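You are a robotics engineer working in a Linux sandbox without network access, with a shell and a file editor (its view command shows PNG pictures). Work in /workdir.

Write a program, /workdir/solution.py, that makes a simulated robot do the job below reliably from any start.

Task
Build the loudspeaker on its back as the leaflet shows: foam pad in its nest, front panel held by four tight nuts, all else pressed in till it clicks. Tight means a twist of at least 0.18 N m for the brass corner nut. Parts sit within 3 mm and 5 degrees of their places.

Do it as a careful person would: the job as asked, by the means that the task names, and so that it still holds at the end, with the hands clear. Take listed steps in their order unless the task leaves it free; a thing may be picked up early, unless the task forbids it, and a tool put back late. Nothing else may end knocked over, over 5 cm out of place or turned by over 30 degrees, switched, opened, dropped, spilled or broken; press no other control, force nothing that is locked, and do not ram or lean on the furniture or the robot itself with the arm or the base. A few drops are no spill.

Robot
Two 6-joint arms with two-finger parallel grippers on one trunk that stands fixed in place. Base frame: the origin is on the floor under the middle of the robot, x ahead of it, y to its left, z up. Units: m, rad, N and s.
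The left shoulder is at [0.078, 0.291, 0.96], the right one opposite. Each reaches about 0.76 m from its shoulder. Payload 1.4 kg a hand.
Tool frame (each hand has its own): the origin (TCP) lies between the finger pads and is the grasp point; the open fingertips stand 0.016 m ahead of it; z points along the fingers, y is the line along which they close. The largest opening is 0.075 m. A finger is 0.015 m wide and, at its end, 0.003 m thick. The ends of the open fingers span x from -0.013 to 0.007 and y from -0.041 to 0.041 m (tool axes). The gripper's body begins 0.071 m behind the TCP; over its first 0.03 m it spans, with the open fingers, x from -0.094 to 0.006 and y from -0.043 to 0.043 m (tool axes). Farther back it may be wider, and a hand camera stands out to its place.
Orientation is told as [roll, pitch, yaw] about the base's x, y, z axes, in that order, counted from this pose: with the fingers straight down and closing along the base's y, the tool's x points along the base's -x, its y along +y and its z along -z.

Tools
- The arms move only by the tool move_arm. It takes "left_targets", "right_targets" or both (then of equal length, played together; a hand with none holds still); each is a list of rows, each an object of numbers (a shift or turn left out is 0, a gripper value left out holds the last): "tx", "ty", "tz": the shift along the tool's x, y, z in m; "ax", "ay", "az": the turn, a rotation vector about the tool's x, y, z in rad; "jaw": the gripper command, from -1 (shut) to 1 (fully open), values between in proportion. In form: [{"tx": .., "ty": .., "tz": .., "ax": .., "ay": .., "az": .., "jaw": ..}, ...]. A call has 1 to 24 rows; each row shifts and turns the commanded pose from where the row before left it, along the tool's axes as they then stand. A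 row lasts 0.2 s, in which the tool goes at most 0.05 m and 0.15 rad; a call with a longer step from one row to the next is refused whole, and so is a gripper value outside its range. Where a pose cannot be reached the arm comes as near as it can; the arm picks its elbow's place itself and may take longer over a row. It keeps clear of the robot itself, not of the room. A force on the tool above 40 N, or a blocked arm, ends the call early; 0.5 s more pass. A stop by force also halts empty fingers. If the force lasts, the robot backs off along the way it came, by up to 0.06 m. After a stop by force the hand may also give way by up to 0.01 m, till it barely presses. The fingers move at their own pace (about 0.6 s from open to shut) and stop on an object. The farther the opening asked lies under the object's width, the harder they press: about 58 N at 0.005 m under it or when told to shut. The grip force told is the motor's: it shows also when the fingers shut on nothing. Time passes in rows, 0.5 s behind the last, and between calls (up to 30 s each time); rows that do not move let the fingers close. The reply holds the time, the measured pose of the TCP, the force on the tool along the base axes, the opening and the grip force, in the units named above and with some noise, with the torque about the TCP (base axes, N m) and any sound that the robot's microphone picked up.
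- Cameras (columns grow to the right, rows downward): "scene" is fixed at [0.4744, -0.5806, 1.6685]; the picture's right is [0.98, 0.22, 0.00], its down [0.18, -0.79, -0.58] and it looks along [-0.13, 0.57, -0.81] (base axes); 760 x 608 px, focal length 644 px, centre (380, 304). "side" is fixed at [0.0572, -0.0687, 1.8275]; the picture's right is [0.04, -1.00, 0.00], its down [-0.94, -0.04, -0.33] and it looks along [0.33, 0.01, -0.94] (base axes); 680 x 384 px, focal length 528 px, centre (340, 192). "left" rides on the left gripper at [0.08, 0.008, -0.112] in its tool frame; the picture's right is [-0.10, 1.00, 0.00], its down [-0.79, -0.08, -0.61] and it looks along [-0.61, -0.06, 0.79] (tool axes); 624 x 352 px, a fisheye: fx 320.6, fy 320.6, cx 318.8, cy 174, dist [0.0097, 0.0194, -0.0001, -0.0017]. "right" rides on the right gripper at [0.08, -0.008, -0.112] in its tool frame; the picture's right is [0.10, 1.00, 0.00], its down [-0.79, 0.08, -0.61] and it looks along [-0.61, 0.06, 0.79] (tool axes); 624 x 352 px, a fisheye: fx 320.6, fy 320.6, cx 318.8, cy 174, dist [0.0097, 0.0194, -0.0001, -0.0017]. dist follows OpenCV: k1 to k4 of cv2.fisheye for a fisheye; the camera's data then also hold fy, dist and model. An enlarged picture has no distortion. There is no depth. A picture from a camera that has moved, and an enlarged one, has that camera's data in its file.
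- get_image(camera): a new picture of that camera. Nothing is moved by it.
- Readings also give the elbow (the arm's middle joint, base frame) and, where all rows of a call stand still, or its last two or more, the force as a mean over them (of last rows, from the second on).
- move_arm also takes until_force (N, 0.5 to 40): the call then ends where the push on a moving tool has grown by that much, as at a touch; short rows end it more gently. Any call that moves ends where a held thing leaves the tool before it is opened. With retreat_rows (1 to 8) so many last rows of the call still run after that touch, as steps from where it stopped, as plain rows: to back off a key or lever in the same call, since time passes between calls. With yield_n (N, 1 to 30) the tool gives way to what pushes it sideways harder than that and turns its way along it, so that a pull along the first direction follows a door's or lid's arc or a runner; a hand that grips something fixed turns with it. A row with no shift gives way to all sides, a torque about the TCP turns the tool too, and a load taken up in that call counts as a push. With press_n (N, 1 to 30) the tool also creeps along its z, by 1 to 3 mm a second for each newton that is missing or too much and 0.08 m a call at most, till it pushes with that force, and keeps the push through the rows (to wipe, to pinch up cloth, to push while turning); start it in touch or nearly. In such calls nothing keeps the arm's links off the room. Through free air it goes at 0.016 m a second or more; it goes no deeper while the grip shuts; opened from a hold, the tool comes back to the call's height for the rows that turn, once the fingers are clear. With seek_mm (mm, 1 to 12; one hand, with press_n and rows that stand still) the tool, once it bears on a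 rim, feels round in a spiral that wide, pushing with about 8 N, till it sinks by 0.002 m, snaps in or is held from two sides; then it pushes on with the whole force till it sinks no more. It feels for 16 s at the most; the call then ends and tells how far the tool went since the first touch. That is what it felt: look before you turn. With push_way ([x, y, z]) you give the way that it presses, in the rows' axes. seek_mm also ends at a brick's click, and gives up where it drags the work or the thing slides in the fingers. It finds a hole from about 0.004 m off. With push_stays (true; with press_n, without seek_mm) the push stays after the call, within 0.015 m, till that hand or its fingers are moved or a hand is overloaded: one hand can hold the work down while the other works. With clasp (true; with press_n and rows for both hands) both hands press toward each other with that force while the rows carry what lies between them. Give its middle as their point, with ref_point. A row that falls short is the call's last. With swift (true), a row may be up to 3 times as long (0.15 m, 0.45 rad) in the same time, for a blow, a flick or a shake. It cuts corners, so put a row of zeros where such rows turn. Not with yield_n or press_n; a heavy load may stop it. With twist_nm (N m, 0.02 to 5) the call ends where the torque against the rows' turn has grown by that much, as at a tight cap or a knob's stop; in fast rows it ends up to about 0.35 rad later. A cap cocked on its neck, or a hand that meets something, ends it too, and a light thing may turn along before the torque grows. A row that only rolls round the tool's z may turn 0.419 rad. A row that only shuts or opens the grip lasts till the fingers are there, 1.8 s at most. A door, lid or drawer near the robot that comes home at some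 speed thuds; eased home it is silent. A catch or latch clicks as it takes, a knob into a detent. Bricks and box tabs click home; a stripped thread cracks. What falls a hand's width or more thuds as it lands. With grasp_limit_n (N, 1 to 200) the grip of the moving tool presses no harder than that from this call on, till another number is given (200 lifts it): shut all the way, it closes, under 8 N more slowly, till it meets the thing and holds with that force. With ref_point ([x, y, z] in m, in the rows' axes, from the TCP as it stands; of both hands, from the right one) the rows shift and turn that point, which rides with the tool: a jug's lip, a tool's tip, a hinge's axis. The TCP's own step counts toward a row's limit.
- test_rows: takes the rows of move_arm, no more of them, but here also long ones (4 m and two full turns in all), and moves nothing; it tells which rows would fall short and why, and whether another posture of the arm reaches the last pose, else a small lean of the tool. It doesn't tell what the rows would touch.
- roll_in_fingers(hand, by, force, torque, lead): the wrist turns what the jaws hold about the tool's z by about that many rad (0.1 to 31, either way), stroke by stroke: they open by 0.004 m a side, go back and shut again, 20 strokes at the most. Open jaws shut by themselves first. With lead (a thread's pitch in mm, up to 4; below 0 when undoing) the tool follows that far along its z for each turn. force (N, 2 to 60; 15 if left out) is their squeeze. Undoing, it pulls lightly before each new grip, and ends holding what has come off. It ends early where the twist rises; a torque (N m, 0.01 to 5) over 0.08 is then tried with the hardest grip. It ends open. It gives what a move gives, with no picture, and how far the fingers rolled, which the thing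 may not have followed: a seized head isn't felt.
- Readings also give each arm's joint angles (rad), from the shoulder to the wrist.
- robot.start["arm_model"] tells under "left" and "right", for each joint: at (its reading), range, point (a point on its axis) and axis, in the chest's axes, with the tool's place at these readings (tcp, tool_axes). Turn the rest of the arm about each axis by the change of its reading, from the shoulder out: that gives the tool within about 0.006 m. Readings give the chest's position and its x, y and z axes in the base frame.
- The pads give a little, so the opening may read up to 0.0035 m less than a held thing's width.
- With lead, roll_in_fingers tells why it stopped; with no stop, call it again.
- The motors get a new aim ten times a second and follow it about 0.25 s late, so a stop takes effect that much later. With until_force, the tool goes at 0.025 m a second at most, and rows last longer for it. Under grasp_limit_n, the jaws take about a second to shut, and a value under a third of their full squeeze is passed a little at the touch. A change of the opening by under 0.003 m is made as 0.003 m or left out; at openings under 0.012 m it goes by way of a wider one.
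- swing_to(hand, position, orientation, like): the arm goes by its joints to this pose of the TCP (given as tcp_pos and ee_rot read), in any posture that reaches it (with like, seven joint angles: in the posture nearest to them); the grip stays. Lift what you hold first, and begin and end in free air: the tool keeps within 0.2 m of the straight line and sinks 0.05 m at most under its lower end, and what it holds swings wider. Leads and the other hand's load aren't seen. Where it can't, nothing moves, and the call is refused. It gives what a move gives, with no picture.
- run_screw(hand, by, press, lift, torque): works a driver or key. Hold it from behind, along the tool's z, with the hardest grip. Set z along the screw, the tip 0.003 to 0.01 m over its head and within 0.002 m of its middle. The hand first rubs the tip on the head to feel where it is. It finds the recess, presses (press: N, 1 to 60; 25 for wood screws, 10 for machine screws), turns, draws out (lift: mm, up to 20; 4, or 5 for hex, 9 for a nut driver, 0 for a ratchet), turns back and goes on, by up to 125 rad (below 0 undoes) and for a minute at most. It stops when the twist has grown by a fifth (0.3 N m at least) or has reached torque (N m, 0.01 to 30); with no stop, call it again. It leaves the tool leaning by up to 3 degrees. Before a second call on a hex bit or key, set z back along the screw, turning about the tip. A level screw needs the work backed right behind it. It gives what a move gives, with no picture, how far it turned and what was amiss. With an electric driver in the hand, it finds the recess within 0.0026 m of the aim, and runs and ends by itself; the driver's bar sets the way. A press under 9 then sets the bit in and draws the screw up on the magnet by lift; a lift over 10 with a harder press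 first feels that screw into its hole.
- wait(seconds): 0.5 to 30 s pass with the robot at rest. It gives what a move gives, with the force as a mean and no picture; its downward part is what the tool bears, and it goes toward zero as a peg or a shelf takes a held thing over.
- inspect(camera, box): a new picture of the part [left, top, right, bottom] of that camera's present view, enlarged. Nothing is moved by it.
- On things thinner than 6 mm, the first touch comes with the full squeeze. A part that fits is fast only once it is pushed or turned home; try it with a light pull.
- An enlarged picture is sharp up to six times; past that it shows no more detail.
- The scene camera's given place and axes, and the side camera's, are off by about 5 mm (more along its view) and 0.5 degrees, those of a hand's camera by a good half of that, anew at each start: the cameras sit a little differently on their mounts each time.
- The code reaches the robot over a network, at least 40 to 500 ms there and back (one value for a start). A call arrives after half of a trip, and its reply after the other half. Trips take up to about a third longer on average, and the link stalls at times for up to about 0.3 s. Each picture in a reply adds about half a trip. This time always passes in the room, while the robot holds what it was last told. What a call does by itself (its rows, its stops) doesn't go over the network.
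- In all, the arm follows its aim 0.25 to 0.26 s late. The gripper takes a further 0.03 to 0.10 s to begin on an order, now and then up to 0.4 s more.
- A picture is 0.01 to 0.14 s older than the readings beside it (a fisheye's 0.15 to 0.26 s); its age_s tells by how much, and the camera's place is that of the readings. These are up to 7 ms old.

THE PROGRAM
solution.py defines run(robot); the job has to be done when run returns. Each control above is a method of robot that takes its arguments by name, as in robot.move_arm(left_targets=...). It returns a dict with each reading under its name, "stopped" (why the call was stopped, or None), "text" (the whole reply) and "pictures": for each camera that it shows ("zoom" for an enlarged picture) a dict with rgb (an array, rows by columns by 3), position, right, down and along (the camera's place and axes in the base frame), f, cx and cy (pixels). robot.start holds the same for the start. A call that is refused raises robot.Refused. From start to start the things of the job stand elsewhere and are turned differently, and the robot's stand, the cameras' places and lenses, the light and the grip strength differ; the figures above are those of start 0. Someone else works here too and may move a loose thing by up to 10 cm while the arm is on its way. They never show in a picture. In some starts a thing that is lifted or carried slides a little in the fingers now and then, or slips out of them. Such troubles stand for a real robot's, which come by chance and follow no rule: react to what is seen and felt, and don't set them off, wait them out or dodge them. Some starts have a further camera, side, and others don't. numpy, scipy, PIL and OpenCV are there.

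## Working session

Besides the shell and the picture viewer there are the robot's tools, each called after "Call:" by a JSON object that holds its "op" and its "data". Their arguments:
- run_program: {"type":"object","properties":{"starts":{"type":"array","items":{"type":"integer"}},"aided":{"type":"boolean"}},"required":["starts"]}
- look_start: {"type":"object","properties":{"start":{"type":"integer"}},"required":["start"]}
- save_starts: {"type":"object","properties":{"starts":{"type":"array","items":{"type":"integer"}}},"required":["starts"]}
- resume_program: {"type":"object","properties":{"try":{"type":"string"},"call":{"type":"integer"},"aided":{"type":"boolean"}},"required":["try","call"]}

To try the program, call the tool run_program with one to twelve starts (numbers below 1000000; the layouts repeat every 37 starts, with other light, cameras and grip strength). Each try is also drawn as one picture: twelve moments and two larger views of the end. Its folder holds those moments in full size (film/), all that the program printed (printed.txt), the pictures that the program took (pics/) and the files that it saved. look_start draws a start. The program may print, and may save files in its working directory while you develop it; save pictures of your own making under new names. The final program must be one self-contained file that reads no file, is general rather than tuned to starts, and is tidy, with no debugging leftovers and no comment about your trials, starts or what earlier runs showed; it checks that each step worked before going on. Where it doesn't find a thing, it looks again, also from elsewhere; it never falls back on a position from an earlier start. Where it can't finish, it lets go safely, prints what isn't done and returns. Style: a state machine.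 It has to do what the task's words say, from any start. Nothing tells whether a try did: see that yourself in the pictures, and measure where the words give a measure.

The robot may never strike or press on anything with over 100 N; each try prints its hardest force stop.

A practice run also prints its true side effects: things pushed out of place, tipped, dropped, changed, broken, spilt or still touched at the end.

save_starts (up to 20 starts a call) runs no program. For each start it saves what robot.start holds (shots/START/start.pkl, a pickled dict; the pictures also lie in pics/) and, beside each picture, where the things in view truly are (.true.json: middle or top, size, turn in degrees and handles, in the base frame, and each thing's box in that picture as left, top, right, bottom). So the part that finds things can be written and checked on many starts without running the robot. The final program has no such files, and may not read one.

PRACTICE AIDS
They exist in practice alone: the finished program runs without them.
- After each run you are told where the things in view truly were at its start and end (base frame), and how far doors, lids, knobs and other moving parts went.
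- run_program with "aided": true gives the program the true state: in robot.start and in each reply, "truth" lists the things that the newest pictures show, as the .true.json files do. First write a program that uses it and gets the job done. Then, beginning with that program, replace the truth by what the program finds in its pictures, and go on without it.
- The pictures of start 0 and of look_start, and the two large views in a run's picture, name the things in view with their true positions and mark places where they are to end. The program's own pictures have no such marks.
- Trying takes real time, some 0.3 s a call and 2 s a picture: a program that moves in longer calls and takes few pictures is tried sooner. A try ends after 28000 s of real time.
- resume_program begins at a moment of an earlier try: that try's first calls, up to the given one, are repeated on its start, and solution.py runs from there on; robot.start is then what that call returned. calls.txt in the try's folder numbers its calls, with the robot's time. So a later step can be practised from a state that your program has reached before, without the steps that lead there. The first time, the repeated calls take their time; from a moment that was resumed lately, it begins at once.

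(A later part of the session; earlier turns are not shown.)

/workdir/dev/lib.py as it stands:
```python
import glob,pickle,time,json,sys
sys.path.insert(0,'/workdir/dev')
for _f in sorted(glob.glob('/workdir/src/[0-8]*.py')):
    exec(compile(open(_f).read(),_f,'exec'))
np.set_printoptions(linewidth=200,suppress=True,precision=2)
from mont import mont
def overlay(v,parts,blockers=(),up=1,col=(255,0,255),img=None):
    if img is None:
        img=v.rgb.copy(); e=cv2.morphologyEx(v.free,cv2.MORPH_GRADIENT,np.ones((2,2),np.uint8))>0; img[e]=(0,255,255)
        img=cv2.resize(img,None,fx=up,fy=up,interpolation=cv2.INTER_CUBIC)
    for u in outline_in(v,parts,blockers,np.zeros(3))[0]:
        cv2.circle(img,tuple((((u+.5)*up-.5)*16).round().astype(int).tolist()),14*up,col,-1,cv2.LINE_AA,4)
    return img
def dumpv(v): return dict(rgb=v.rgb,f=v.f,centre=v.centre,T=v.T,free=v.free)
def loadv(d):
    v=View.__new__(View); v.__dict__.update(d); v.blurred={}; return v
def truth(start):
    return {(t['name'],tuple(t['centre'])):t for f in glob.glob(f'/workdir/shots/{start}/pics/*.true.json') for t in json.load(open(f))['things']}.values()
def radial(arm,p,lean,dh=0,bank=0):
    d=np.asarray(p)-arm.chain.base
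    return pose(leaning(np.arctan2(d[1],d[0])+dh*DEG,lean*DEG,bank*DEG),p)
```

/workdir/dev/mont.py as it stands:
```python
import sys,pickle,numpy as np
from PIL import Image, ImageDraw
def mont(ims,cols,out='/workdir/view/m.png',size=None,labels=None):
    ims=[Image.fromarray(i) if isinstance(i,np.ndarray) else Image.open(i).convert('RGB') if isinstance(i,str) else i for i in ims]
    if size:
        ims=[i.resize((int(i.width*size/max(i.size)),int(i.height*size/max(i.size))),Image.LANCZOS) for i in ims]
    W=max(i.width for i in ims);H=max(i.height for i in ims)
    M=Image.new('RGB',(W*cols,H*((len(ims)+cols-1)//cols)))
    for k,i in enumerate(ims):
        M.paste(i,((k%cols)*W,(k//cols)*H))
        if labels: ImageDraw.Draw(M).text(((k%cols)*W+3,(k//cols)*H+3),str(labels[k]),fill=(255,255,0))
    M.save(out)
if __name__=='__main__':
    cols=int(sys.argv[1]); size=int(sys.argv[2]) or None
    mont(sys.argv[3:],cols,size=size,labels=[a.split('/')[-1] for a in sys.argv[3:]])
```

Call:
{"op": "run_program", "data": {"starts": [3,5,10,11], "aided": true}}

```text
start 3: the program ran to its end; ended at 968 s after 396 calls; force stops 0; side effects: none; picture: runs/032_start3/film.png
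truly, at the start (base frame, m): yellow foam pad middle [0.451, 0.319, 0.784], turned -90.0 degrees; cream front panel middle [0.376, 0.172, 0.789], turned -90.0 degrees; green crossover board middle [0.351, 0.365, 0.785], turned -125.0 degrees; blue capacitor middle [0.235, 0.19, 0.779], turned -96.0 degrees; brass corner nut middle [0.273, -0.112, 0.776], turned 5.0 degrees; brass corner nut middle [0.274, -0.177, 0.776], turned 151.0 degrees; brass corner nut middle [0.271, -0.252, 0.776], turned -90.0 degrees; brass corner nut middle [0.271, -0.31, 0.776], turned -90.0 degrees; woofer middle [0.456, -0.166, 0.803], turned -90.0 degrees; silver trim ring middle [0.456, -0.306, 0.775], turned -90.0 degrees; tweeter middle [0.338, -0.112, 0.786], turned 138.0 degrees; grey port tube middle [0.32, -0.359, 0.785], turned 28.0 degrees; grey port tube middle [0.296, -0.23, 0.785], turned 166.0 degrees; speaker cabinet middle [0.376, -0.006, 0.823], turned -90.0 degrees; speaker work board middle [0.376, -0.006, 0.773], turned -90.0 degrees; loudspeaker leaflet middle [0.632, -0.095, 0.893], turned -91.0 degrees
truly, at the end (base frame, m): yellow foam pad middle [0.451, 0.319, 0.784], turned -90.0 degrees; cream front panel middle [0.404, 0.115, 0.827], turned -90.0 degrees; green crossover board middle [0.351, 0.365, 0.785], turned -125.0 degrees; blue capacitor middle [0.236, 0.189, 0.779], turned -30.0 degrees; brass corner nut middle [0.273, -0.112, 0.776], turned 5.0 degrees; brass corner nut middle [0.274, -0.177, 0.776], turned 151.0 degrees; brass corner nut middle [0.271, -0.252, 0.776], turned -90.0 degrees; brass corner nut middle [0.271, -0.31, 0.776], turned -90.0 degrees; woofer middle [0.456, -0.166, 0.803], turned -90.0 degrees; silver trim ring middle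 [0.456, -0.306, 0.775], turned -90.0 degrees; tweeter middle [0.338, -0.112, 0.786], turned 138.0 degrees; grey port tube middle [0.317, -0.355, 0.784], turned 107.0 degrees; grey port tube middle [0.298, -0.225, 0.784], turned 87.0 degrees; lighter trigger middle [0.516, 0.655, 0.788], slid to -0.0 (shut 0.0, open 0.003); coffee pot middle [0.57, -0.413, 0.805], turned 90.0 degrees; candle lighter middle [0.513, 0.641, 0.772], turned -100.0 degrees
truly, parts that move: lighter trigger slides from 0 (shut) to 3 (open) mm: -0 at the start, -0 to -0 on the way, -0 at the end
left: ['panel', 'nut', 'nut', 'nut', 'nut', 'tube', 'tube', 'tweeter', 'woofer', 'ring'] t 968 cpu 503 mem 210 panel:INSERT:Stopped panel:search panel:search panel:search panel:search panel:search panel:search panel:search panel:search panel:search panel:search panel:noway

start 5: the program ran to its end; ended at 472 s after 283 calls; force stops 0; side effects: none; picture: runs/032_start5/film.png
truly, at the start (base frame, m): yellow foam pad middle [0.494, 0.39, 0.784], turned 8.0 degrees; cream front panel middle [0.426, 0.222, 0.789], turned -90.0 degrees; green crossover board middle [0.339, 0.415, 0.785], turned -143.0 degrees; blue capacitor middle [0.326, 0.347, 0.779], turned -39.0 degrees; brass corner nut middle [0.321, -0.086, 0.776], turned -90.0 degrees; brass corner nut middle [0.321, -0.144, 0.776], turned -90.0 degrees; brass corner nut middle [0.321, -0.202, 0.776], turned -90.0 degrees; brass corner nut middle [0.321, -0.26, 0.776], turned -90.0 degrees; woofer middle [0.506, -0.116, 0.803], turned -90.0 degrees; silver trim ring middle [0.506, -0.256, 0.775], turned -90.0 degrees; tweeter middle [0.37, -0.277, 0.786], turned 49.0 degrees; grey port tube middle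 [0.386, -0.063, 0.785], turned 124.0 degrees; grey port tube middle [0.287, -0.321, 0.785], turned -63.0 degrees; speaker cabinet middle [0.426, 0.044, 0.823], turned -90.0 degrees; speaker work board middle [0.426, 0.044, 0.773], turned -90.0 degrees; loudspeaker leaflet middle [0.68, -0.045, 0.893], turned -90.0 degrees
truly, at the end (base frame, m): yellow foam pad middle [0.494, 0.39, 0.784], turned 8.0 degrees; cream front panel middle [0.425, 0.044, 0.86], turned -90.0 degrees; green crossover board middle [0.339, 0.415, 0.785], turned -143.0 degrees; blue capacitor middle [0.327, 0.348, 0.779], turned 47.0 degrees; brass corner nut middle [0.383, -0.091, 0.782], turned -88.0 degrees; brass corner nut middle [0.329, -0.013, 0.876], turned 106.0 degrees; brass corner nut middle [0.522, 0.102, 0.876], turned -46.0 degrees; brass corner nut middle [0.32, -0.257, 0.776], turned -83.0 degrees; woofer middle [0.506, -0.116, 0.803], turned -90.0 degrees; silver trim ring middle [0.506, -0.256, 0.775], turned -90.0 degrees; tweeter middle [0.37, -0.277, 0.786], turned 49.0 degrees; grey port tube middle [0.392, -0.06, 0.784], turned 50.0 degrees; grey port tube middle [0.261, -0.35, 0.773], turned -160.0 degrees
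truly, parts that move: lighter trigger slides from 0 (shut) to 3 (open) mm: -0 at the start, -0 to -0 on the way, -0 at the end
left: ['nut', 'nut', 'tube', 'tube', 'tweeter', 'woofer', 'ring'] t 472 cpu 39 mem 185 nut:INSERT:Stopped nut:INSERT:Stopped nut:search nut:search nut:INSERT:Trouble

start 10: the program ran to its end; ended at 445 s after 263 calls; force stops 0; side effects: none; picture: runs/032_start10/film.png
truly, at the start (base frame, m): yellow foam pad middle [0.551, 0.269, 0.784], turned -90.0 degrees; cream front panel middle [0.476, 0.122, 0.789], turned -90.0 degrees; green crossover board middle [0.336, 0.301, 0.785], turned 78.0 degrees; blue capacitor middle [0.328, 0.211, 0.779], turned -33.0 degrees; brass corner nut middle [0.371, -0.161, 0.776], turned 164.0 degrees; brass corner nut middle [0.371, -0.244, 0.776], turned -90.0 degrees; brass corner nut middle [0.371, -0.302, 0.776], turned -90.0 degrees; brass corner nut middle [0.371, -0.36, 0.776], turned -90.0 degrees; woofer middle [0.556, -0.216, 0.803], turned -90.0 degrees; silver trim ring middle [0.556, -0.356, 0.775], turned -90.0 degrees; tweeter middle [0.33, -0.005, 0.786], turned -91.0 degrees; grey port tube middle [0.448, -0.271, 0.79], turned -90.0 degrees; grey port tube middle [0.495, -0.448, 0.78], turned -78.0 degrees; speaker cabinet middle [0.476, -0.056, 0.823], turned -90.0 degrees; speaker work board middle [0.476, -0.056, 0.773], turned -90.0 degrees
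truly, at the end (base frame, m): yellow foam pad middle [0.551, 0.269, 0.784], turned -90.0 degrees; cream front panel middle [0.475, -0.055, 0.86], turned -90.0 degrees; green crossover board middle [0.336, 0.301, 0.785], turned 78.0 degrees; blue capacitor middle [0.328, 0.211, 0.779], turned -33.0 degrees; brass corner nut middle [0.379, -0.113, 0.876], turned 149.0 degrees; brass corner nut middle [0.375, -0.246, 0.776], turned -90.0 degrees; brass corner nut middle [0.371, -0.302, 0.776], turned -90.0 degrees; brass corner nut middle [0.371, -0.36, 0.776], turned -90.0 degrees; woofer middle [0.556, -0.216, 0.803], turned -90.0 degrees; silver trim ring middle [0.556, -0.356, 0.775], turned -90.0 degrees; tweeter middle [0.33, -0.005, 0.786], turned -91.0 degrees; grey port tube middle [0.448, -0.271, 0.79], turned -90.0 degrees; grey port tube middle [0.49, -0.45, 0.779], turned -130.0 degrees
truly, parts that move: lighter trigger slides from 0 (shut) to 3 (open) mm: -0 at the start, -0 to -0 on the way, -0 at the end
left: ['nut', 'nut', 'nut', 'tube', 'tube', 'tweeter', 'woofer', 'ring'] t 445 cpu 39 mem 185 nut:INSERT:Trouble nut:INSERT:Trouble nut:INSERT:Trouble

start 11: the program ran to its end; ended at 340 s after 209 calls; force stops 0; side effects: none; picture: runs/032_start11/film.png
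truly, at the start (base frame, m): yellow foam pad middle [0.601, 0.369, 0.784], turned -90.0 degrees; cream front panel middle [0.526, 0.222, 0.789], turned -90.0 degrees; green crossover board middle [0.379, 0.425, 0.785], turned 92.0 degrees; blue capacitor middle [0.376, 0.145, 0.779], turned -79.0 degrees; brass corner nut middle [0.421, -0.086, 0.776], turned -90.0 degrees; brass corner nut middle [0.421, -0.144, 0.776], turned -90.0 degrees; brass corner nut middle [0.421, -0.202, 0.776], turned -90.0 degrees; brass corner nut middle [0.421, -0.26, 0.776], turned -90.0 degrees; woofer middle [0.606, -0.116, 0.803], turned -90.0 degrees; silver trim ring middle [0.606, -0.256, 0.775], turned -90.0 degrees; tweeter middle [0.471, -0.071, 0.786], turned -70.0 degrees; grey port tube middle [0.383, -0.32, 0.784], turned -162.0 degrees; grey port tube middle [0.448, -0.164, 0.784], turned -156.0 degrees; speaker cabinet middle [0.526, 0.044, 0.823], turned -90.0 degrees; speaker work board middle [0.526, 0.044, 0.773], turned -90.0 degrees
truly, at the end (base frame, m): yellow foam pad middle [0.601, 0.369, 0.784], turned -90.0 degrees; cream front panel middle [0.525, 0.045, 0.86], turned -90.0 degrees; green crossover board middle [0.379, 0.425, 0.785], turned 92.0 degrees; blue capacitor middle [0.376, 0.145, 0.779], turned -79.0 degrees; brass corner nut middle [0.429, -0.013, 0.876], turned -62.0 degrees; brass corner nut middle [0.622, 0.102, 0.876], turned -60.0 degrees; brass corner nut middle [0.428, 0.101, 0.876], turned -92.0 degrees; brass corner nut middle [0.623, -0.012, 0.876], turned -105.0 degrees; woofer middle [0.606, -0.116, 0.803], turned -90.0 degrees; silver trim ring middle [0.606, -0.256, 0.775], turned -90.0 degrees; tweeter middle [0.471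, -0.071, 0.786], turned -70.0 degrees; grey port tube middle [0.383, -0.32, 0.784], turned -162.0 degrees; grey port tube middle [0.449, -0.164, 0.784], turned -166.0 degrees
truly, parts that move: lighter trigger slides from 0 (shut) to 3 (open) mm: -0 at the start, -0 to -0 on the way, -0 at the end
left: [] t 340 cpu 39 mem 182
```

```bash
cd /workdir && cat dev/harness.py && dev/lg 032_start11 '^(INSERT|peck|landed|   IN|LOOK|PICK)' 90
```

```text
"""dev wrapper: logs, overlays, checkpoints."""
import lib, traceback, os, io, resource
from lib import *
G=type('G',(),{})(); G.calls=0; G.time=0; G.truth=[]; G.n=0; G.b=None; G.f=None; G.notes=[]; G.cab=None; G.depth=0
def log(*a):
    if G.f is None: G.f=open('log.txt','a')
    print(*a,file=G.f,flush=True)
def mm(v): return '['+' '.join('%.1f'%(x*1000) for x in v)+']'
def hl(T):
    h=np.degrees(np.arctan2(-T[0,1],T[1,1])); f=spin(-h*DEG)[:3,:3]@T[:3,2]; return '%.0f/%.0f/%.0f'%(h,np.degrees(np.arctan2(f[0],-f[2])),np.degrees(np.arcsin(T[2,1])))
def wrapm(cls,name):
    def deco(fn):
        old=getattr(cls,name); setattr(cls,name,lambda *a,**k: fn(old,*a,**k))
    return deco
def save(view,parts,tag,blockers=()):
    G.n+=1; cv2.imwrite('my%03d_%s.jpg'%(G.n,tag),overlay(view,parts,blockers)[...,::-1],[cv2.IMWRITE_JPEG_QUALITY,80])
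    pickle.dump(dict(png=cv2.imencode('.jpg',view.rgb,[cv2.IMWRITE_JPEG_QUALITY,97])[1],free=cv2.imencode('.png',view.free)[1],f=view.f,centre=view.centre,T=view.T,things=[(t.kind.name,t.T,t.seated) for t in G.b.scene.things],board=G.b.scene.board,index=G.b.scene.things.index(G.b.thing) if G.b.thing in G.b.scene.things else -1,truth=G.truth),open('v%03d.pkl'%G.n,'wb'))
    return '#%d'%G.n
LONG={'foam':'pad','crossover':'crossover board'}
def true_of(thing):
    """truth of the thing, relative to the estimate (both relative to the cabinet)"""
    S=G.b.scene; c=[t for t in G.truth if t['name'].endswith(LONG.get(thing.kind.name,thing.kind.name))]
    if not c or G.cab is None: return ''
    off=S.board[:3,3]-np.r_[G.cab0[:2],.7705]
    t=min(c,key=lambda t:np.linalg.norm(t['centre']+off-thing.middle))
    return 'err %s y%.0f t%s'%(mm(t['centre']+off-thing.middle),t['yaw'],t['tilt'])+(' at %s'%mm(np.array(t['centre'])-np.r_[G.cab['centre'][:2],.7705]) if G.state in('CHECK','SCREW','TIGHTEN','PRESS') else '')
@wrapm(Link,'__call__')
def _(old,self,control,**k):
    r=old(self,control,**k); G.calls+=1; G.time=r.get('time',G.time)
    if r.get('pictures') and 'truth' in r:
        G.truth=r['truth']; G.cab=([t for t in G.truth if 'cabinet' in t['name']] or [G.cab])[0]
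    extra=[l for l in r['text'].split('\n') if not l.startswith(('left','right','chest','time'))] if control in('move_arm','swing_to','wait') else []
    if extra: log('      !',G.calls,' | '.join(extra)[:260])
    return r
@wrapm(Arm,'look')
def _(old,self,*a,**k):
    G.view=old(self,*a,**k); return G.view
@wrapm(Arm,'learn_from')
def _(old,self,view,marks):
    T=view.T; ok=old(self,view,marks); log('   cal',self.side,ok,mm(gap(T,view.T))); return ok
@wrapm(Arm,'find_fingers')
def _(old,self,views):
    ok=old(self,views); log('   fingers',self.side,ok,mm(gap(np.eye(4),self.grip_frame))); return ok
@wrapm(Arm,'trim')
def _(old,self,point,goal,*a,**k):
    c=G.calls; e=moved(self.T,point)-goal; old(self,point,goal,*a,**k); log('   trim',hl(self.T),mm(e),'->',mm(moved(self.T,point)-goal),G.calls-c,'calls')
def rel(arm,point): return mm(moved(arm.T,point)-G.seat[:3,3])
@wrapm(Arm,'lower')
def _(old,self,point,depth): old(self,point,depth); log('   lower',rel(self,point))
@wrapm(Arm,'rub')
def _(old,self,point,move,angle,force,drag):
    p=moved(self.T,point); old(self,point,move,angle,force,drag); log('   rub',mm(p+move-G.seat[:3,3]),'d%.1f'%drag,'->',rel(self,point),'Fz',self.force[2])
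@wrapm(Arm,'push')
def _(old,self,point,force): old(self,point,force); log('   push',force,rel(self,point),self.force)
@wrapm(Arm,'set_opening')
def _(old,self,o,**k): old(self,o,**k); log('   jaw %.0f -> %.1f'%(o*1000,self.opening*1000))
@wrapm(Arm,'play')
def _(old,self,*a,**k):
    try: old(self,*a,**k)
    finally:
        if 'twist_nm' in k or 'then' in k or k.get('pace')==.6: log('   %s'%('turn %.2f'%k['twist_nm'] if 'twist_nm' in k else 'back' if 'then' in k else 'tighten'),hl(self.T),rel(self,np.array([0,0,.011])),'w %.1f'%(self.opening*1000),'F',self.force,'Mz %+.3f'%self.torque[2],'lag',mm(self.aim-self.q))
def wrapf(name):
    def deco(fn):
        old=getattr(lib,name); setattr(lib,name,lambda *a,**k: fn(old,*a,**k))
    return deco
@wrapf('fit')
def _(old,*a,**k): G.fit=old(*a,**k); return G.fit
@wrapf('find_board')
def _(old,*a): r=old(*a); log('   board %.2f'%r[0],None if r[1] is None else (r[1][:3,3]*1000,np.degrees(yaw_of(r[1])))); return r
@wrapf('search')
def _(old,views,scene,kind,*a):
    r=old(views,scene,kind,*a); log('   search',kind.name,len(views),*['%.2f%s'%(s,mm(moved(inv(scene.board)@T,kind.middle))) for T,s in r[:6]]); return r
@wrapf('likeness')
def _(old,*a): G.colour=old(*a); return G.colour
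@wrapf('silver_end')
def _(old,*a): r=old(*a); log('   silver %.2f'%r); return r
@wrapf('track')
def _(old,view,thing,blockers,*a):
    r=old(view,thing,blockers,*a); G.track=r; return r
@wrapf('refine')
def _(old,*a,**k): G.refine=old(*a,**k); return G.refine
@wrapm(Bench,'note')
def _(old,self,thing,found,view):
    T=thing.T@shift(thing.kind.middle); ok=old(self,thing,found,view); d=gap(T,thing.T@shift(thing.kind.middle))
    log('   see',thing.kind.name,self.arm.side[0],hl(self.arm.T),'%.2f'%found.score,'moved',mm(d[:3]),'%.1fdeg'%np.degrees(np.linalg.norm(d[3:])),'tilt %.0f'%np.degrees(tilt_of(thing.T)),true_of(thing),save(view,[(thing.kind.shape,found.T)],thing.kind.name,self.scene.parts(thing))); return ok
@wrapm(Bench,'sight_held')
def _(old,self,arm):
    H=arm.H@shift(arm.held.kind.middle); old(self,arm)
    if not arm.held.kind.soft: log('   held %.2f'%G.track.score,mm(gap(H,arm.H@shift(arm.held.kind.middle))),'w %.1f'%(arm.opening*1000),true_of(arm.held),save(G.view,[arm.held.part],'held'))
@wrapm(Bench,'sight_cabinet')
def _(old,self,arm,point,view=None):
    T0=self.scene.cabinet.T; parts=[t.part for t in self.scene.assembly]
    try: T=old(self,arm,point,view)
    except Trouble: log('   cabinet FAILED %.2f'%G.fit.score,save(G.view,parts,'cabfail')); raise
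    m=T@inv(T0); log('   cabinet %.2f/%d'%(G.fit.score,G.fit.count),mm(moved(m,point)-point),mm(rotvec(m[:3,:3])),'total',mm(gap(self.scene.board,T)[[0,1,5]]),save(G.view,[(s,m@P) for s,P in parts],'cab',self.scene.parts(*self.scene.assembly))); return T
@wrapm(Bench,'sight_landing')
def _(old,self,arm,place):
    off=old(self,arm,place); log('   landed %.2f'%G.refine.score,'off [%.2f %.2f]'%tuple(off[:2]*1000),'tilt %.1f'%np.degrees(tilt_of(G.refine.T)),'Fz',arm.force[2],save(G.view,[(arm.held.kind.shape,G.refine.T)],'landed')); return off
@wrapm(Arm,'touch_down')
def _(old,self,q,point,depth):
    old(self,q,point,depth); log('   peck',hl(self.T),rel(self,point),'lag',mm(self.aim-self.q),'want',mm(q[3:5]),'rate',mm(self.rates(point)[2,1:5]))
@wrapm(Builder,'sight_seat')
def _(old,self,arm): G.seat=old(self,arm); return G.seat
@wrapm(Builder,'sight_nut')
def _(old,self):
    new=self.step.stroke is None
    try: seat,h=old(self)
    except Lost: log('   nut FAILED %.2f'%G.refine.score,save(G.view,[self.thing.part],'nutfail')); raise
    k=self.step.stroke
    if new: log('   stroke',k.arm.side,np.degrees(k[1:]).round())
    log('   nut %.2f height %.1f'%(G.refine.score,h*1000),true_of(self.thing),save(G.view,[(self.thing.kind.shape,G.refine.T)],'nut')); return seat,h
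@wrapm(Builder,'work_in')
def _(old,self,seat,height):
    old(self,seat,height); log('   in',rel(self.move.arm,self.move.arm.H[:3,3]))
@wrapm(Builder,'plan')
def _(old,self):
    s=old(self); m=self.move
    if s is State.PICK: log('   plan',self.thing.kind.name,m.arm.side,'%.1f'%m.cost,'final' if self.final else 'relay to '+mm((inv(self.scene.board)@m.place.T)[:3,3]),hl(m.pick.T),hl(m.place.T),'G',mm(m.G[:3,3]),'open',mm([m.pick.opening,m.place.opening]))
    else: log('   plan failed',self.trouble); G.notes.append(self.step.name+':noway')
    return s
class Out(pickle.Pickler):
    def persistent_id(s,o):
        if o is G.b.bench.link: return 'link'
        if o is G.b.bench.fixed: return 'fixed'
        if o is G.b.bench.kinds: return 'kinds'
        if isinstance(o,Kind): return o.name
def checkpoint(state):
    if not os.path.exists('fixed.pkl'): pickle.dump(G.b.bench.fixed,open('fixed.pkl','wb'))
    t,G.b.trouble=G.b.trouble,G.b.trouble if isinstance(G.b.trouble,Trouble) else None
    open('index.txt','a').write('%.3f %s/ck%04d.pkl\n'%(G.time,os.getcwd(),G.calls))
    Out(open('ck%04d.pkl'%G.calls,'wb')).dump(dict(b=G.b,state=state.name,calls=G.calls,time=G.time,clicks=G.b.bench.link.clicks,cab0=G.cab0,cab=G.cab,n=G.n)); G.b.trouble=t
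def restore(path,robot):
    link=Link(robot) if robot else None; kinds=make_kinds(); u=pickle.Unpickler(open(path,'rb'))
    known=dict(kinds,link=link,kinds=kinds,fixed=pickle.load(open(os.path.dirname(path)+'/fixed.pkl','rb'))); u.persistent_load=known.get
    d=u.load(); G.b=d['b']; G.calls=d['calls']; G.time=d['time']; G.cab0=d['cab0']; G.cab=d['cab']; G.n=d['n']; G.seat=G.b.seat if G.b.steps and G.b.scene else np.eye(4); G.colour=[0]
    if link: link.clicks=d['clicks']
    return State[d['state']]
@wrapm(Builder,'enter')
def _(old,self,state):
    if G.stop(self,state): G.stop=lambda *a:False; state=State.FINISH
    G.state=state.name
    if state not in(State.CHOOSE,): log('%s %s c%d t%.0f'%(state.name,self.step.name if self.steps else '',G.calls,G.time))
    checkpoint(state)
    if state is State.SEARCH: G.notes.append(self.step.name+':search')
    try: return old(self,state)
    except Exception as e:
        log('   TROUBLE',repr(e) if isinstance(e,Trouble) else ' / '.join('%s:%d'%(f.name,f.lineno) for f in traceback.extract_tb(e.__traceback__) if 'harness' not in f.filename)+' '+repr(e)); G.notes.append('%s:%s:%s'%(self.step.name if self.steps else '',state.name,type(e).__name__))
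        if not isinstance(e,Trouble) or len(G.notes)>G.limit: G.stop=lambda *a:True
        raise
lib.print=log
def main(robot,skip=(),stop=lambda b,s:False,resume=None,limit=6):
    G.stop=stop; G.limit=limit
    if robot.start['time']>0:
        path=[l.split()[1] for f in glob.glob('/workdir/runs/%s*/index.txt'%resume) for l in open(f) if abs(float(l.split()[0])-robot.start['time'])<.011][-1]
        state=restore(path,robot); log('RESUMED',path)
    else:
        G.b=Builder(robot); state=State.SURVEY; G.cab=([t for t in robot.start.get('truth',[]) if 'cabinet' in t['name']] or [None])[0]; G.cab0=G.cab and G.cab['centre']; G.colour=[0]
    G.skip=skip
    if skip:
        @wrapm(Builder,'choose')
        def _(old,self):
            while self.steps and self.step.name in skip: self.steps.pop(0)
            return old(self)
    G.b.run(state)
    print('left:',[s.name for s in G.b.steps],'t %.0f cpu %.0f mem %.0f'%(G.time,time.process_time(),resource.getrusage(0).ru_maxrss/1024),*G.notes[:12])
LOOK panel c52 t72
see panel l 89/-10/0 0.90 moved [0.2 -0.2 0.4] 0.3deg tilt 0 err [-1.2 0.2 -0.4] y-90 t0 #1
PLAN panel c54 t106
plan panel left 2.6 final -0/10/0 -0/10/0 G [-38.7 56.5 14.7] open [49.0 49.0]
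PICK panel c54 t106
see panel l 0/9/0 0.89 moved [-0.6 0.4 -0.3] 0.6deg tilt 0 err [-0.6 -0.2 -0.1] y-90 t0 #2
trim -0/10/0 [-0.2 0.5 1.1] -> [-0.2 0.5 1.1] 0 calls
jaw 0 -> 25.8
see panel l -0/10/0 0.85 moved [-0.5 -0.4 -0.2] 0.3deg tilt 0 err [-0.5 -0.7 0.2] y-90 t0 #3
INSERT panel c61 t116
held 0.79 [0.2 0.1 -0.2 1.1 0.1 2.2] w 25.8 err [0.9 0.2 1.7] y-90 t1 #4
cabinet 0.73/158 [-1.3 -0.1 0] [-0.2 -2.4 -2.2] total [-1.1 -0.1 -2.2] #5
held 0.77 [0.1 0.0 0.2 -0.3 0.6 -0.9] w 25.8 err [1.1 -0.6 1.2] y-90 t0 #6
cabinet 0.73/147 [0.1 0.5 -0.2] [0 -2.9 1.8] total [-0.8 0.3 -0.5] #7
trim 0/11/2 [-2.1 -0.7 2.0] -> [-0.3 0.0 3.1] 6 calls
lower [-0.6 -0.2 24.7]
rub [1.0 0.3 24.7] d0.4 -> [1.0 2.9 24.5] Fz 0.1
rub [-0.8 -0.5 24.5] d0.3 -> [-2.4 1.1 24.3] Fz -1.2
rub [0.9 -1.3 24.3] d0.4 -> [-0.4 0.2 22.2] Fz -1.2
rub [1.4 1.1 22.2] d1.2 -> [0.0 2.3 20.7] Fz 1.3
rub [-1.4 -1.1 20.7] d0.7 -> [-1.9 -0.6 21.7] Fz -0.6
rub [1.9 -0.6 21.7] d0.7 -> [0.3 1.2 21.3] Fz -0.4
rub [-1.3 1.2 21.3] d0.9 -> [-0.3 0.8 20.7] Fz -0.2
rub [-0.7 -2.2 20.7] d1.9 -> [-1.9 -2.5 19.8] Fz 1.9
rub [2.1 1.2 19.8] d0.9 -> [-0.1 -0.1 18.9] Fz -1.0
rub [-2.3 1.1 18.9] d1.1 -> [-3.2 -0.1 18.0] Fz -1.2
rub [1.6 -1.8 18.0] d1.1 -> [-0.3 -1.6 17.7] Fz -1.1
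rub [0.7 2.6 17.7] d2.6 -> [-0.8 2.4 15.1] Fz -0.3
in [-0.8 2.4 15.1]
in [-0.6 0.4 0.9]
push 3 [-0.9 0.1 0.5] [0.3 0.4 0.1]
jaw 49 -> 48.8
CHECK panel c94 t161
see panel l -30/26/0 0.82 moved [0 0.7 -1.5] 0.6deg tilt 0 err [0.9 1.0 1.1] y-90 t0 at [-1.0 1.0 89.5] #8
LOOK nut c96 t164
see nut r -30/-10/0 0.46 moved [-0.4 0.0 0.7] 0.1deg tilt 0 err [1.2 -0.4 0.2] y-90 t0 #9
PLAN nut c100 t174
plan nut right 1.7 final 0/10/0 30/10/0 G [-0.1 0.0 21.2] open [44.5 44.5]
PICK nut c100 t174
see nut r 0/10/0 0.59 moved [-0.7 -0.1 -0.1] 0.1deg tilt 0 err [1.9 -0.3 0.4] y-90 t0 #10
trim 0/10/0 [-0.3 -0.6 0.8] -> [-0.3 -0.6 0.8] 0 calls
jaw 0 -> 22.0
see nut r 0/10/0 0.56 moved [0.7 -0.3 0.1] 0.2deg tilt 0 err [1.2 0 1.2] y-90 t0 #11
INSERT nut c109 t187
held 0.58 [0.1 0.2 0.1 -0.7 1.4 0.1] w 22.0 err [0.4 0.3 1.3] y-61 t0 #12
cabinet 0.66/440 [0.2 -0.8 -0.3] [0.5 -5.0 0.2] total [-0.1 -0.5 -0.2] #13
held 0.58 [-0.6 -0.2 0.2 0.8 -38.6 -0.1] w 21.8 err [0.9 0.4 1.2] y-61 t3 #14
cabinet 0.64/398 [-0.5 0.1 0.0] [0.4 -4.5 -0.1] total [-0.2 -0.3 -0.3] #15
peck 30/9/-1 [0.3 -0.8 6.1]
IN
cabinet 0.64/384 [-0.2 -0.5 -0.1] [0.3 -4.4 -1.3] total [0.1 -0.9 -1.6] #16
landed 0.67 off [0.73 01] tilt 1.0 Fz 0.4 #17
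jaw 44 -> 44.8
SCREW nut c122 t202
LOOK nut c122 t202
see nut r -60/-10/0 0.73 moved [1.0 0.6 0.9] 0.1deg tilt 0 err [0.1 -0.9 0] y-90 t0 #18
PLAN nut c125 t208
plan nut left 3.8 final -45/35/0 -15/35/0 G [-5.2 0.0 20.0] open [44.5 44.5]
PICK nut c125 t208
see nut l -45/35/0 0.62 moved [-2.2 0.4 -0.7] 0.2deg tilt 0 err [2.4 -1.3 0.6] y-90 t0 #19
trim -45/35/1 [-1.4 -2.9 1.9] -> [0.8 -0.3 1.3] 2 calls
jaw 0 -> 22.0
see nut l -45/35/1 0.75 moved [0.2 0.4 -0.1] 0.2deg tilt 0 err [3.5 0.6 1.7] y-89 t0 #20
INSERT nut c138 t232
held 0.76 [-0.1 -0.1 -0.2 0.3 4.2 -0.1] w 22.0 err [1.6 0.6 1.2] y-59 t0 #21
cabinet 0.66/275 [-2.5 1.2 0] [0.5 -0.5 -2.5] total [-2.5 0.6 -4.1] #22
held 0.71 [-0.1 -0.1 0.1 0.3 -6.7 -0.4] w 22.0 err [1.2 0.7 0.3] y-60 t0 #23
cabinet 0.66/263 [0.2 -0.2 0.4] [0.2 -2.2 1.8] total [-1.9 0.2 -2.4] #24
peck -15/35/2 [0.3 0.0 11.2]
cabinet 0.66/245 [-0.4 -0.2 0.3] [-0.3 -1.9 -1.8] total [-2.2 0.2 -4.2] #25
landed 0.67 off [-1.01 0.57] tilt 0.2 Fz 0.0 #26
peck -15/35/1 [1.6 -0.6 10.6]
cabinet 0.64/248 [0.1 0.8 -0.1] [0 -1.4 0.9] total [-2.0 0.9 -3.3] #27
landed 0.65 off [0.65 -0.66] tilt 0.5 Fz 1.2 #28
peck -15/35/2 [-0.4 1.1 5.9]
IN
cabinet 0.65/237 [-0.4 0.4 0.4] [0.0 -2.3 1.8] total [-2.1 1.1 -1.5] #29
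landed 0.70 off [0.60 0.09] tilt 0.2 Fz -0.1 #30
jaw 44 -> 44.0
SCREW nut c155 t256
LOOK nut c155 t256
see nut r -75/-10/0 0.68 moved [1.9 0.2 0.2] 0.2deg tilt 0 err [0.3 0.1 -0.6] y-90 t0 #31
PLAN nut c159 t265
plan nut right 2.8 final 45/25/0 45/25/0 G [-3.3 0.0 20.7] open [44.5 44.5]
PICK nut c159 t265
see nut r 45/25/0 0.57 moved [-0.7 -1.1 -0.3] 0.1deg tilt 0 err [1.0 1.1 -0.3] y-90 t0 #32
trim 45/25/0 [0.1 -0.3 0.7] -> [0.1 -0.3 0.7] 0 calls
jaw 0 -> 22.0
see nut r 45/25/0 0.67 moved [0.1 -0.3 -0.1] 0.6deg tilt 1 err [1.3 1.0 0.8] y-90 t1 #33
INSERT nut c168 t281
```

```bash
cd /workdir && dev/lg 032_start11 '^(INSERT|peck|landed|IN)' 400 | grep -E '^(INSERT|peck|landed|IN)' | tail -22; echo; dev/lg 032_start10 '^(INSERT|peck|landed|IN|TROUBLE|!)' 400 | grep -E '^(INSERT|peck|landed|IN|TROUBLE|!|plan)' | cut -c1-150 | head -80; cat dev/lg
```

```text
INSERT panel c61 t116
INSERT nut c109 t187
peck 30/9/-1 [0.3 -0.8 6.1]
IN
landed 0.67 off [0.73 01] tilt 1.0 Fz 0.4 #17
INSERT nut c138 t232
peck -15/35/2 [0.3 0.0 11.2]
landed 0.67 off [-1.01 0.57] tilt 0.2 Fz 0.0 #26
peck -15/35/1 [1.6 -0.6 10.6]
landed 0.65 off [0.65 -0.66] tilt 0.5 Fz 1.2 #28
peck -15/35/2 [-0.4 1.1 5.9]
IN
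landed 0.70 off [0.60 0.09] tilt 0.2 Fz -0.1 #30
INSERT nut c168 t281
peck 44/24/0 [-1.8 -0.5 6.7]
IN
landed 0.69 off [0.82 0.07] tilt 0.4 Fz 0.5 #39
INSERT nut c195 t319
peck 30/43/0 [-0.2 -0.2 6.5]
IN
landed 0.79 off [1.42 0.12] tilt 0.4 Fz 0.0 #48

INSERT panel c61 t116
plan nut right 1.5 final -60/-5/0 -75/-5/0 G [-2.9 0.0 21.3] open [44.5 44.5]
INSERT nut c110 t192
peck -75/-6/0 [0.7 -1.1 6.5]
IN
landed 0.71 off [0.94 -0.79] tilt 0.6 Fz 3.4 #17
plan nut right 4.3 final -45/40/0 30/40/0 G [-6.2 0.0 19.5] open [44.5 44.5]
INSERT nut c138 t231
peck 31/39/1 [0.6 1.5 11.0]
landed 0.57 off [-3.10 -1.71] tilt 0.9 Fz 1.7 #26
peck 31/40/0 [3.5 3.2 11.2]
landed 0.56 off [03 -0.28] tilt 0.3 Fz 1.1 #28
peck 31/39/1 [2.6 2.8 11.1]
landed 0.54 off [-1.14 -0.47] tilt 0.5 Fz 1.3 #30
peck 31/40/1 [4.2 3.7 11.3]
landed 0.54 off [0.48 0.37] tilt 0.3 Fz 0.6 #32
peck 31/40/0 [3.5 3.3 11.2]
landed 0.53 off [0.04 -0.22] tilt 0.3 Fz 0.8 #34
peck 31/40/1 [2.9 3.1 10.8]
landed 0.50 off [-1.02 -0.68] tilt 0.8 Fz 1.9 #36
peck 31/40/1 [5.3 3.9 10.8]
landed 0.51 off [1.28 0.67] tilt 0.4 Fz -0.1 #38
peck 31/40/1 [4.1 3.9 10.8]
landed 0.48 off [0.21 0.73] tilt 0.8 Fz 1.5 #40
peck 31/39/0 [3.2 2.7 10.6]
landed 0.48 off [-0.87 -1.16] tilt 1.4 Fz 0.9 #42
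peck 31/40/1 [4.0 3.8 10.6]
landed 0.48 off [0.14 04] tilt 1.1 Fz 1.0 #44
peck 31/40/1 [4.4 4.6 10.9]
landed 0.48 off [0.63 1.08] tilt 1.0 Fz -0.4 #46
peck 30/40/0 [3.6 2.5 12.6]
landed 0.54 off [4.67 2.48] tilt 0.2 Fz 0.8 #48
peck 31/39/1 [0.2 1.2 10.8]
landed 0.53 off [-3.19 -1.75] tilt 1.9 Fz 1.0 #50
peck 31/40/0 [2.5 2.6 11.3]
landed 0.56 off [0.74 0.11] tilt 1.0 Fz 1.3 #52
peck 31/39/0 [1.0 1.7 11.0]
landed 0.56 off [-1.66 -1.34] tilt 1.4 Fz 0.1 #54
peck 31/40/1 [3.7 3.8 11.8]
landed 0.54 off [3.34 2.91] tilt 0.4 Fz 0.3 #56
TROUBLE Trouble('the nut does not go on its stud')
INSERT nut c181 t306
peck 31/41/1 [-0.1 1.0 11.3]
landed 0.58 off [-3.14 -1.54] tilt 1.0 Fz -0.2 #62
peck 31/42/1 [3.6 3.1 14.9]
landed 0.46 off [13.39 9.07] tilt 1.1 Fz 1.1 #64
peck 30/41/0 [-0.2 -0.4 10.9]
landed 0.52 off [-4.02 -3.71] tilt 1.3 Fz 0.9 #66
peck 31/41/1 [2.9 2.6 12.2]
landed 0.59 off [3.20 2.29] tilt 0.7 Fz 0.6 #68
peck 30/41/1 [-0.3 0.3 11.0]
landed 0.54 off [-3.95 -2.40] tilt 1.0 Fz -0.5 #70
peck 30/41/0 [3.1 1.8 10.9]
landed 0.57 off [-0.82 -0.94] tilt 0.6 Fz 0.0 #72
peck 31/42/1 [3.7 2.7 12.2]
landed 0.63 off [3.37 2.12] tilt 0.6 Fz 1.5 #74
peck 30/41/0 [2.1 1.9 13.1]
landed 0.47 off [5.24 2.96] tilt 0.6 Fz 0.3 #76
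peck 30/40/0 [-1.9 -1.3 10.9]
landed 0.56 off [-5.44 -4.40] tilt 1.4 Fz 0.5 #78
peck 31/41/1 [1.7 2.3 11.6]
landed 0.64 off [0.74 0.65] tilt 0.4 Fz 0.1 #80
peck 31/41/1 [0.4 1.7 13.6]
landed 0.42 off [4.93 4.05] tilt 0.8 Fz 0.5 #82
peck 30/40/0 [-2.6 -1.6 10.5]
landed 0.55 off [-6.67 -4.69] tilt 1.5 Fz 1.1 #84
peck 31/41/1 [0.2 1.1 10.6]
landed 0.53 off [-3.88 -2.00] tilt 0.6 Fz -0.2 #86
peck 31/41/1 [1.6 2.5 11.0]
landed 0.61 off [-1.11 -0.44] tilt 0.3 Fz 0.9 #88
peck 30/41/0 [3.8 2.7 10.5]
landed 0.56 off [-0.21 -1.17] tilt 0.3 Fz 0.1 #90
peck 31/42/1 [4.2 5.3 12.4]
landed 0.44 off [6.55 5.53] tilt 1.3 Fz 0.4 #92
TROUBLE Trouble('the nut does not go on its stud')
INSERT nut c222 t375
peck 30/39/1 [-2.6 -0.4 9.8]
landed 0.53 off [-6.22 -3.41] tilt 1.1 Fz 1.4 #98
peck 31/40/1 [1.3 3.4 9.8]
landed 0.59 off [-2.28 0.05] tilt 0.6 Fz 0.9 #100
#!/bin/bash
# lg RUN_START FROM_PATTERN NLINES [exclude regex]
awk -v p="$2" '$0~p{f=1} f' /workdir/runs/$1/log.txt | grep -Ev "${4:-^xxx}" | sed -e 's/; the commanded pose is now the measured one//' -e 's/ lag \[.*//' -e 's/^  *//' -e 's/the torque grew by the amount asked/TQ/' -e 's/-0\.0/0/g' -e 's/\/-0/\/0/g'| head -$3 | cut -c1-150
```

```bash
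cd /workdir && cat src/30_models.py | sed -n 1,138p; python3 - <<'E'
import pickle,numpy as np
for n in [26,28,30,32,34,36,38,40,42,44,46,48,50,52,54,56]:
    d=pickle.load(open('runs/032_start10/v%03d.pkl'%n,'rb'))
    nut=[t for t in d['truth'] if 'nut' in t['name'] and t['centre'][2]>.87 and t['centre'][0]>.5]
    cab=[t for t in d['truth'] if 'cabinet' in t['name']]
    print(n,[(t['centre'],t['tilt']) for t in nut],[(t['centre'],t['yaw']) for t in cab])
E
```

```text
# ---------------------------------------------------------------- the things of the job (mm)

CORNERS = [(1, 1), (1, -1), (-1, -1), (-1, 1)]
BOARD_THICKNESS, FLOOR, RIM, FACE, STUD_TOP = 10.5, 10.0, 84.0, 93.0, 105.0
STUDS = [(97 * i, 57 * j) for i, j in CORNERS]
HOLES = [(-36, 0, 43), (70, 0, 16.5), (37, 44, 12.4), (37, -44, 12.4)]
BOARD_HALF, PANEL_REST = (150, 380), (0, 178, 14)


def board_shape():
    """The work board with its pegs and the rails under the panel; the origin is on its top."""
    s = Shape().rect((-146.7, -377), (146.7, 377), 0)
    for y in (-215, -270):
        s.cylinder(-28, y, 7, 0, 16)
    for x, half in ((-82, 62), (16, 62), (102, 32)):
        s.box((x - 5, PANEL_REST[1] - half, 0), (x + 5, PANEL_REST[1] + half, PANEL_REST[2]))
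    return s


def leaflet_shape():
    """What the hands keep off behind the board, where the leaflet leans back."""
    s = Shape().box((270, -900, 0), (600, 900, 95))
    for x in range(153, 260, 15):
        s.box((x, -900, 0), (600, 160, np.clip(1.9 * (x - 140), 95, 275)))
    return s.box((270, -900, 0), (600, 160, 275))


def trunk_shape():
    s = Shape().box((-50, -460, 845), (150, 460, 885))
    for y in (-300, 300):
        s.cylinder(60, y, 65, 885, 1050)
    return s


def cabinet_shape():
    s = Shape()
    s.rect((-109.8, -70), (109.8, 70), RIM).rect((-109.8, -70), (109.8, 70), 0).rect((-99.6, -59.6), (99.6, 59.6), RIM)
    s.box((-110, -70, 0), (110, 70, FLOOR)).circle(52, 16, FLOOR, 14.1).circle(52, -19, FLOOR, 7.6)
    for i in (1, -1):
        s.box((-109.8, 59.6 * i, 0), (109.8, 70 * i, RIM)).box((99.6 * i, -70, 0), (109.8 * i, 70, RIM))
    for i, j in CORNERS:
        s.line((109.8 * i, 70 * j, 0), (109.8 * i, 70 * j, RIM)).box((90 * i, 50 * j, 0), (100 * i, 60 * j, RIM))
        s.cylinder(97 * i, 57 * j, 3, RIM, STUD_TOP, "s")
        for grown in (0, 4):
            x, y, z = 52 + (22.8 + grown) * i, (35.7 + grown) * j, FLOOR + 6
            s.line((x, y, z), (x, 24.7 * j, z)).line((x, y, z), (52 + 11.8 * i, y, z))
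    return s


def panel_shape():
    holes = HOLES + [(x, y, 3.25) for x, y in STUDS]
    s = Shape().box((-110, -70, 0), (110, 70, FACE - RIM), "t", holes)
    for x, y, r in holes:
        s.circle(x, y, FACE - RIM, r)
        if r > 10:
            s.circle(x, y, 0, r)
    return s


def crossover_shape():
    s = Shape().box((-22, -35, 0), (22, 35, 3.7), "tsb").box((-20, -31.6, 3.7), (-14.1, -2.1, 8.5), "t")
    s.cylinder(0, 16, 14.1, 26, 28, "tb").cylinder(0, 16, 13.5, 5.7, 26, "s").cylinder(0, 16, 14.1, 3.7, 5.7)
    return s.cylinder(0, -19, 11, 3.7, 10, "tTs", 8.5)


def capacitor_shape():
    return Shape().cylinder(0, 0, 8, 0.6, 31.4, "s").cylinder(0, 0, 7.3, 0, 32, "tb")


def foam_shape():
    return Shape().box((-40.2, -25, 2), (40.2, 25, 24.2), "tsb").box((-37, -22, 0), (37, 22, 26))


def nut_shape():
    return Shape().cylinder(0, 0, 11.2, 0, 11, "tsbT", 3.3)


def tube_shape():
    s = Shape().cylinder(0, 0, 10.9, 0, 1.5, "bB", 9.4).cylinder(0, 0, 12.05, 1.5, 30, "s", 9.5)
    return s.cylinder(0, 0, 15, 30, 39, "tsbT", 9.5)


def tweeter_shape():
    s = Shape().cylinder(0, 0, 15, 0, 16, "sb").cylinder(0, 0, 22, 16, 24.2, "tsb")
    return s.circle(0, 0, 25.4, 11).cylinder(0, 0, 7, 24.2, 31)


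def woofer_shape():
    s = Shape().cylinder(0, 0, 25.7, 0, 14, "sb").cylinder(0, 0, 28, 14, 30).cylinder(0, 0, 40, 34, 41)
    s.cylinder(0, 0, 50, 41.3, 44.3, "tbT", 41).circle(0, 0, 42, 34.4)
    return s.cylinder(0, 0, 11, 41.3, 55, "s").cylinder(0, 0, 7, 55, 64)


def ring_shape():
    return Shape().cylinder(0, 0, 51, 0, 9, "tbTB", 42)


# A finger's cut at several depths: tool z, x of its slanting edge, thickness.
FINGER = np.array([(16, -7.5, 3), (2, -17, 5), (-11, -28, 7), (-25, -43, 12.5), (-38, -57, 18), (-48, -76, 24),
                   (-55, -97, 28), (-72, -97, 30)])


def finger_shape():
    """The outline of the open fingers as their own camera sees it, in tool axes."""
    outline = np.array([(-39.3, 39.4, -22.3), (-23, 37.8, -7), (-12.8, 37.5, 5.2), (-6.2, 37.5, 13.4), (6.5, 37.5, 16),
                        (6.5, 40.5, 16), (7, 42.6, 2.1), (7.5, 44.5, -11.1), (7.5, 50.2, -25.4), (7.5, 55.9, -38.6)])
    s = Shape()
    for points in (outline, outline * [1, -1, 1]):
            s.line(a, b)
    return s


def hand_hulls(opening, spare):
    """Convex pieces that hold the fingers and the gripper's body, in tool axes, grown by `spare` mm."""
    pieces = [[(x, side * (opening * 500 + y), z + spare * (z > 15)) for z, back, thick in pair
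               for x in (back - spare, 7.5 + spare) for y in (-spare, thick + spare)]
              for side in (1, -1) for pair in zip(FINGER, FINGER[1:])]
    pieces.append([(x, y, z) for x in (-97, 10) for y in (-48, 48) for z in (-68 + spare, -100)])
    return [np.array(piece) * MM for piece in pieces]


def hand_points(opening):
    """Points all over the hand and its camera, closest together at the fingertips, in tool axes."""
    points = []
    for z in (16, 12, 7, 1, -6, -14, -23, -34, -46, -55, -70):
        back, thick = (np.interp(-z, -FINGER[:, 0], FINGER[:, k]) for k in (1, 2))
        xs = np.linspace(back, 7, 3 + int(-back / 20))
        ys = (0, thick) if thick < 12 else (0, thick / 2, thick)
        points += [(x, side * (opening * 500 + y), z) for x in xs for y in ys for side in (1, -1)]
    points += [(x, y, -69) for x in np.linspace(-96, 9, 7) for y in np.linspace(-45, 45, 5)]
    points += [(x, y, z) for x, y in [(-96, -45), (-96, 0), (-96, 45), (10, -45), (10, 0), (10, 45)] for z in (-85, -103)]
    points += [p + (-44, 0, z) for p in 42 * around(8) for z in (-135, -175, -215)]
    points += [(x, y, z) for x, z in ((66, -117), (78, -108), (91, -100), (110, -126), (86, -145)) for y in (-24, 0, 24)]
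    points += [(x, y, -118) for x in (15, 38) for y in (-14, 14)]
    return np.array(points) * MM
26 [([0.571, 0.002, 0.881], 0)] [([0.476, -0.056, 0.823], -90.0)]
28 [([0.574, 0.003, 0.882], 0)] [([0.476, -0.056, 0.823], -90.0)]
30 [([0.573, 0.003, 0.881], 0)] [([0.476, -0.056, 0.823], -90.0)]
32 [([0.575, 0.004, 0.882], 0)] [([0.476, -0.056, 0.823], -90.0)]
34 [([0.574, 0.003, 0.881], 0)] [([0.476, -0.056, 0.823], -90.0)]
36 [([0.574, 0.003, 0.881], 1)] [([0.476, -0.056, 0.823], -90.0)]
38 [([0.576, 0.004, 0.881], 1)] [([0.476, -0.056, 0.823], -90.0)]
40 [([0.575, 0.004, 0.881], 1)] [([0.476, -0.056, 0.823], -90.0)]
42 [([0.574, 0.003, 0.881], 2)] [([0.476, -0.056, 0.823], -90.0)]
44 [([0.575, 0.004, 0.881], 2)] [([0.476, -0.056, 0.823], -90.0)]
46 [([0.575, 0.005, 0.882], 2)] [([0.476, -0.056, 0.823], -90.0)]
48 [([0.574, 0.003, 0.883], 2)] [([0.476, -0.056, 0.823], -90.0)]
50 [([0.571, 0.002, 0.882], 2)] [([0.476, -0.056, 0.823], -90.0)]
52 [([0.573, 0.003, 0.882], 2)] [([0.476, -0.056, 0.823], -90.0)]
54 [([0.572, 0.002, 0.882], 2)] [([0.476, -0.056, 0.823], -90.0)]
56 [([0.574, 0.004, 0.883], 1)] [([0.476, -0.056, 0.823], -90.0)]
```

```bash
cd /workdir && python3 dev/mont.py 2 624 runs/032_start10/my024_* runs/032_start10/my025_* runs/032_start10/my026_* runs/032_start10/my028_* && ls runs/032_start10/pics | head -80 | tail -40
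```

```text
046_zoom.json
046_zoom.png
048_zoom.json
048_zoom.png
051_zoom.json
051_zoom.png
053_zoom.json
053_zoom.png
055_zoom.json
055_zoom.png
057_zoom.json
057_zoom.png
058_zoom.json
058_zoom.png
059_zoom.json
059_zoom.png
060_zoom.json
060_zoom.png
061_zoom.json
061_zoom.png
064_zoom.json
064_zoom.png
067_zoom.json
067_zoom.png
074_zoom.json
074_zoom.png
080_zoom.json
080_zoom.png
081_zoom.json
081_zoom.png
083_zoom.json
083_zoom.png
084_zoom.json
084_zoom.png
117_zoom.json
117_zoom.png
120_zoom.json
120_zoom.png
125_zoom.json
125_zoom.png
```

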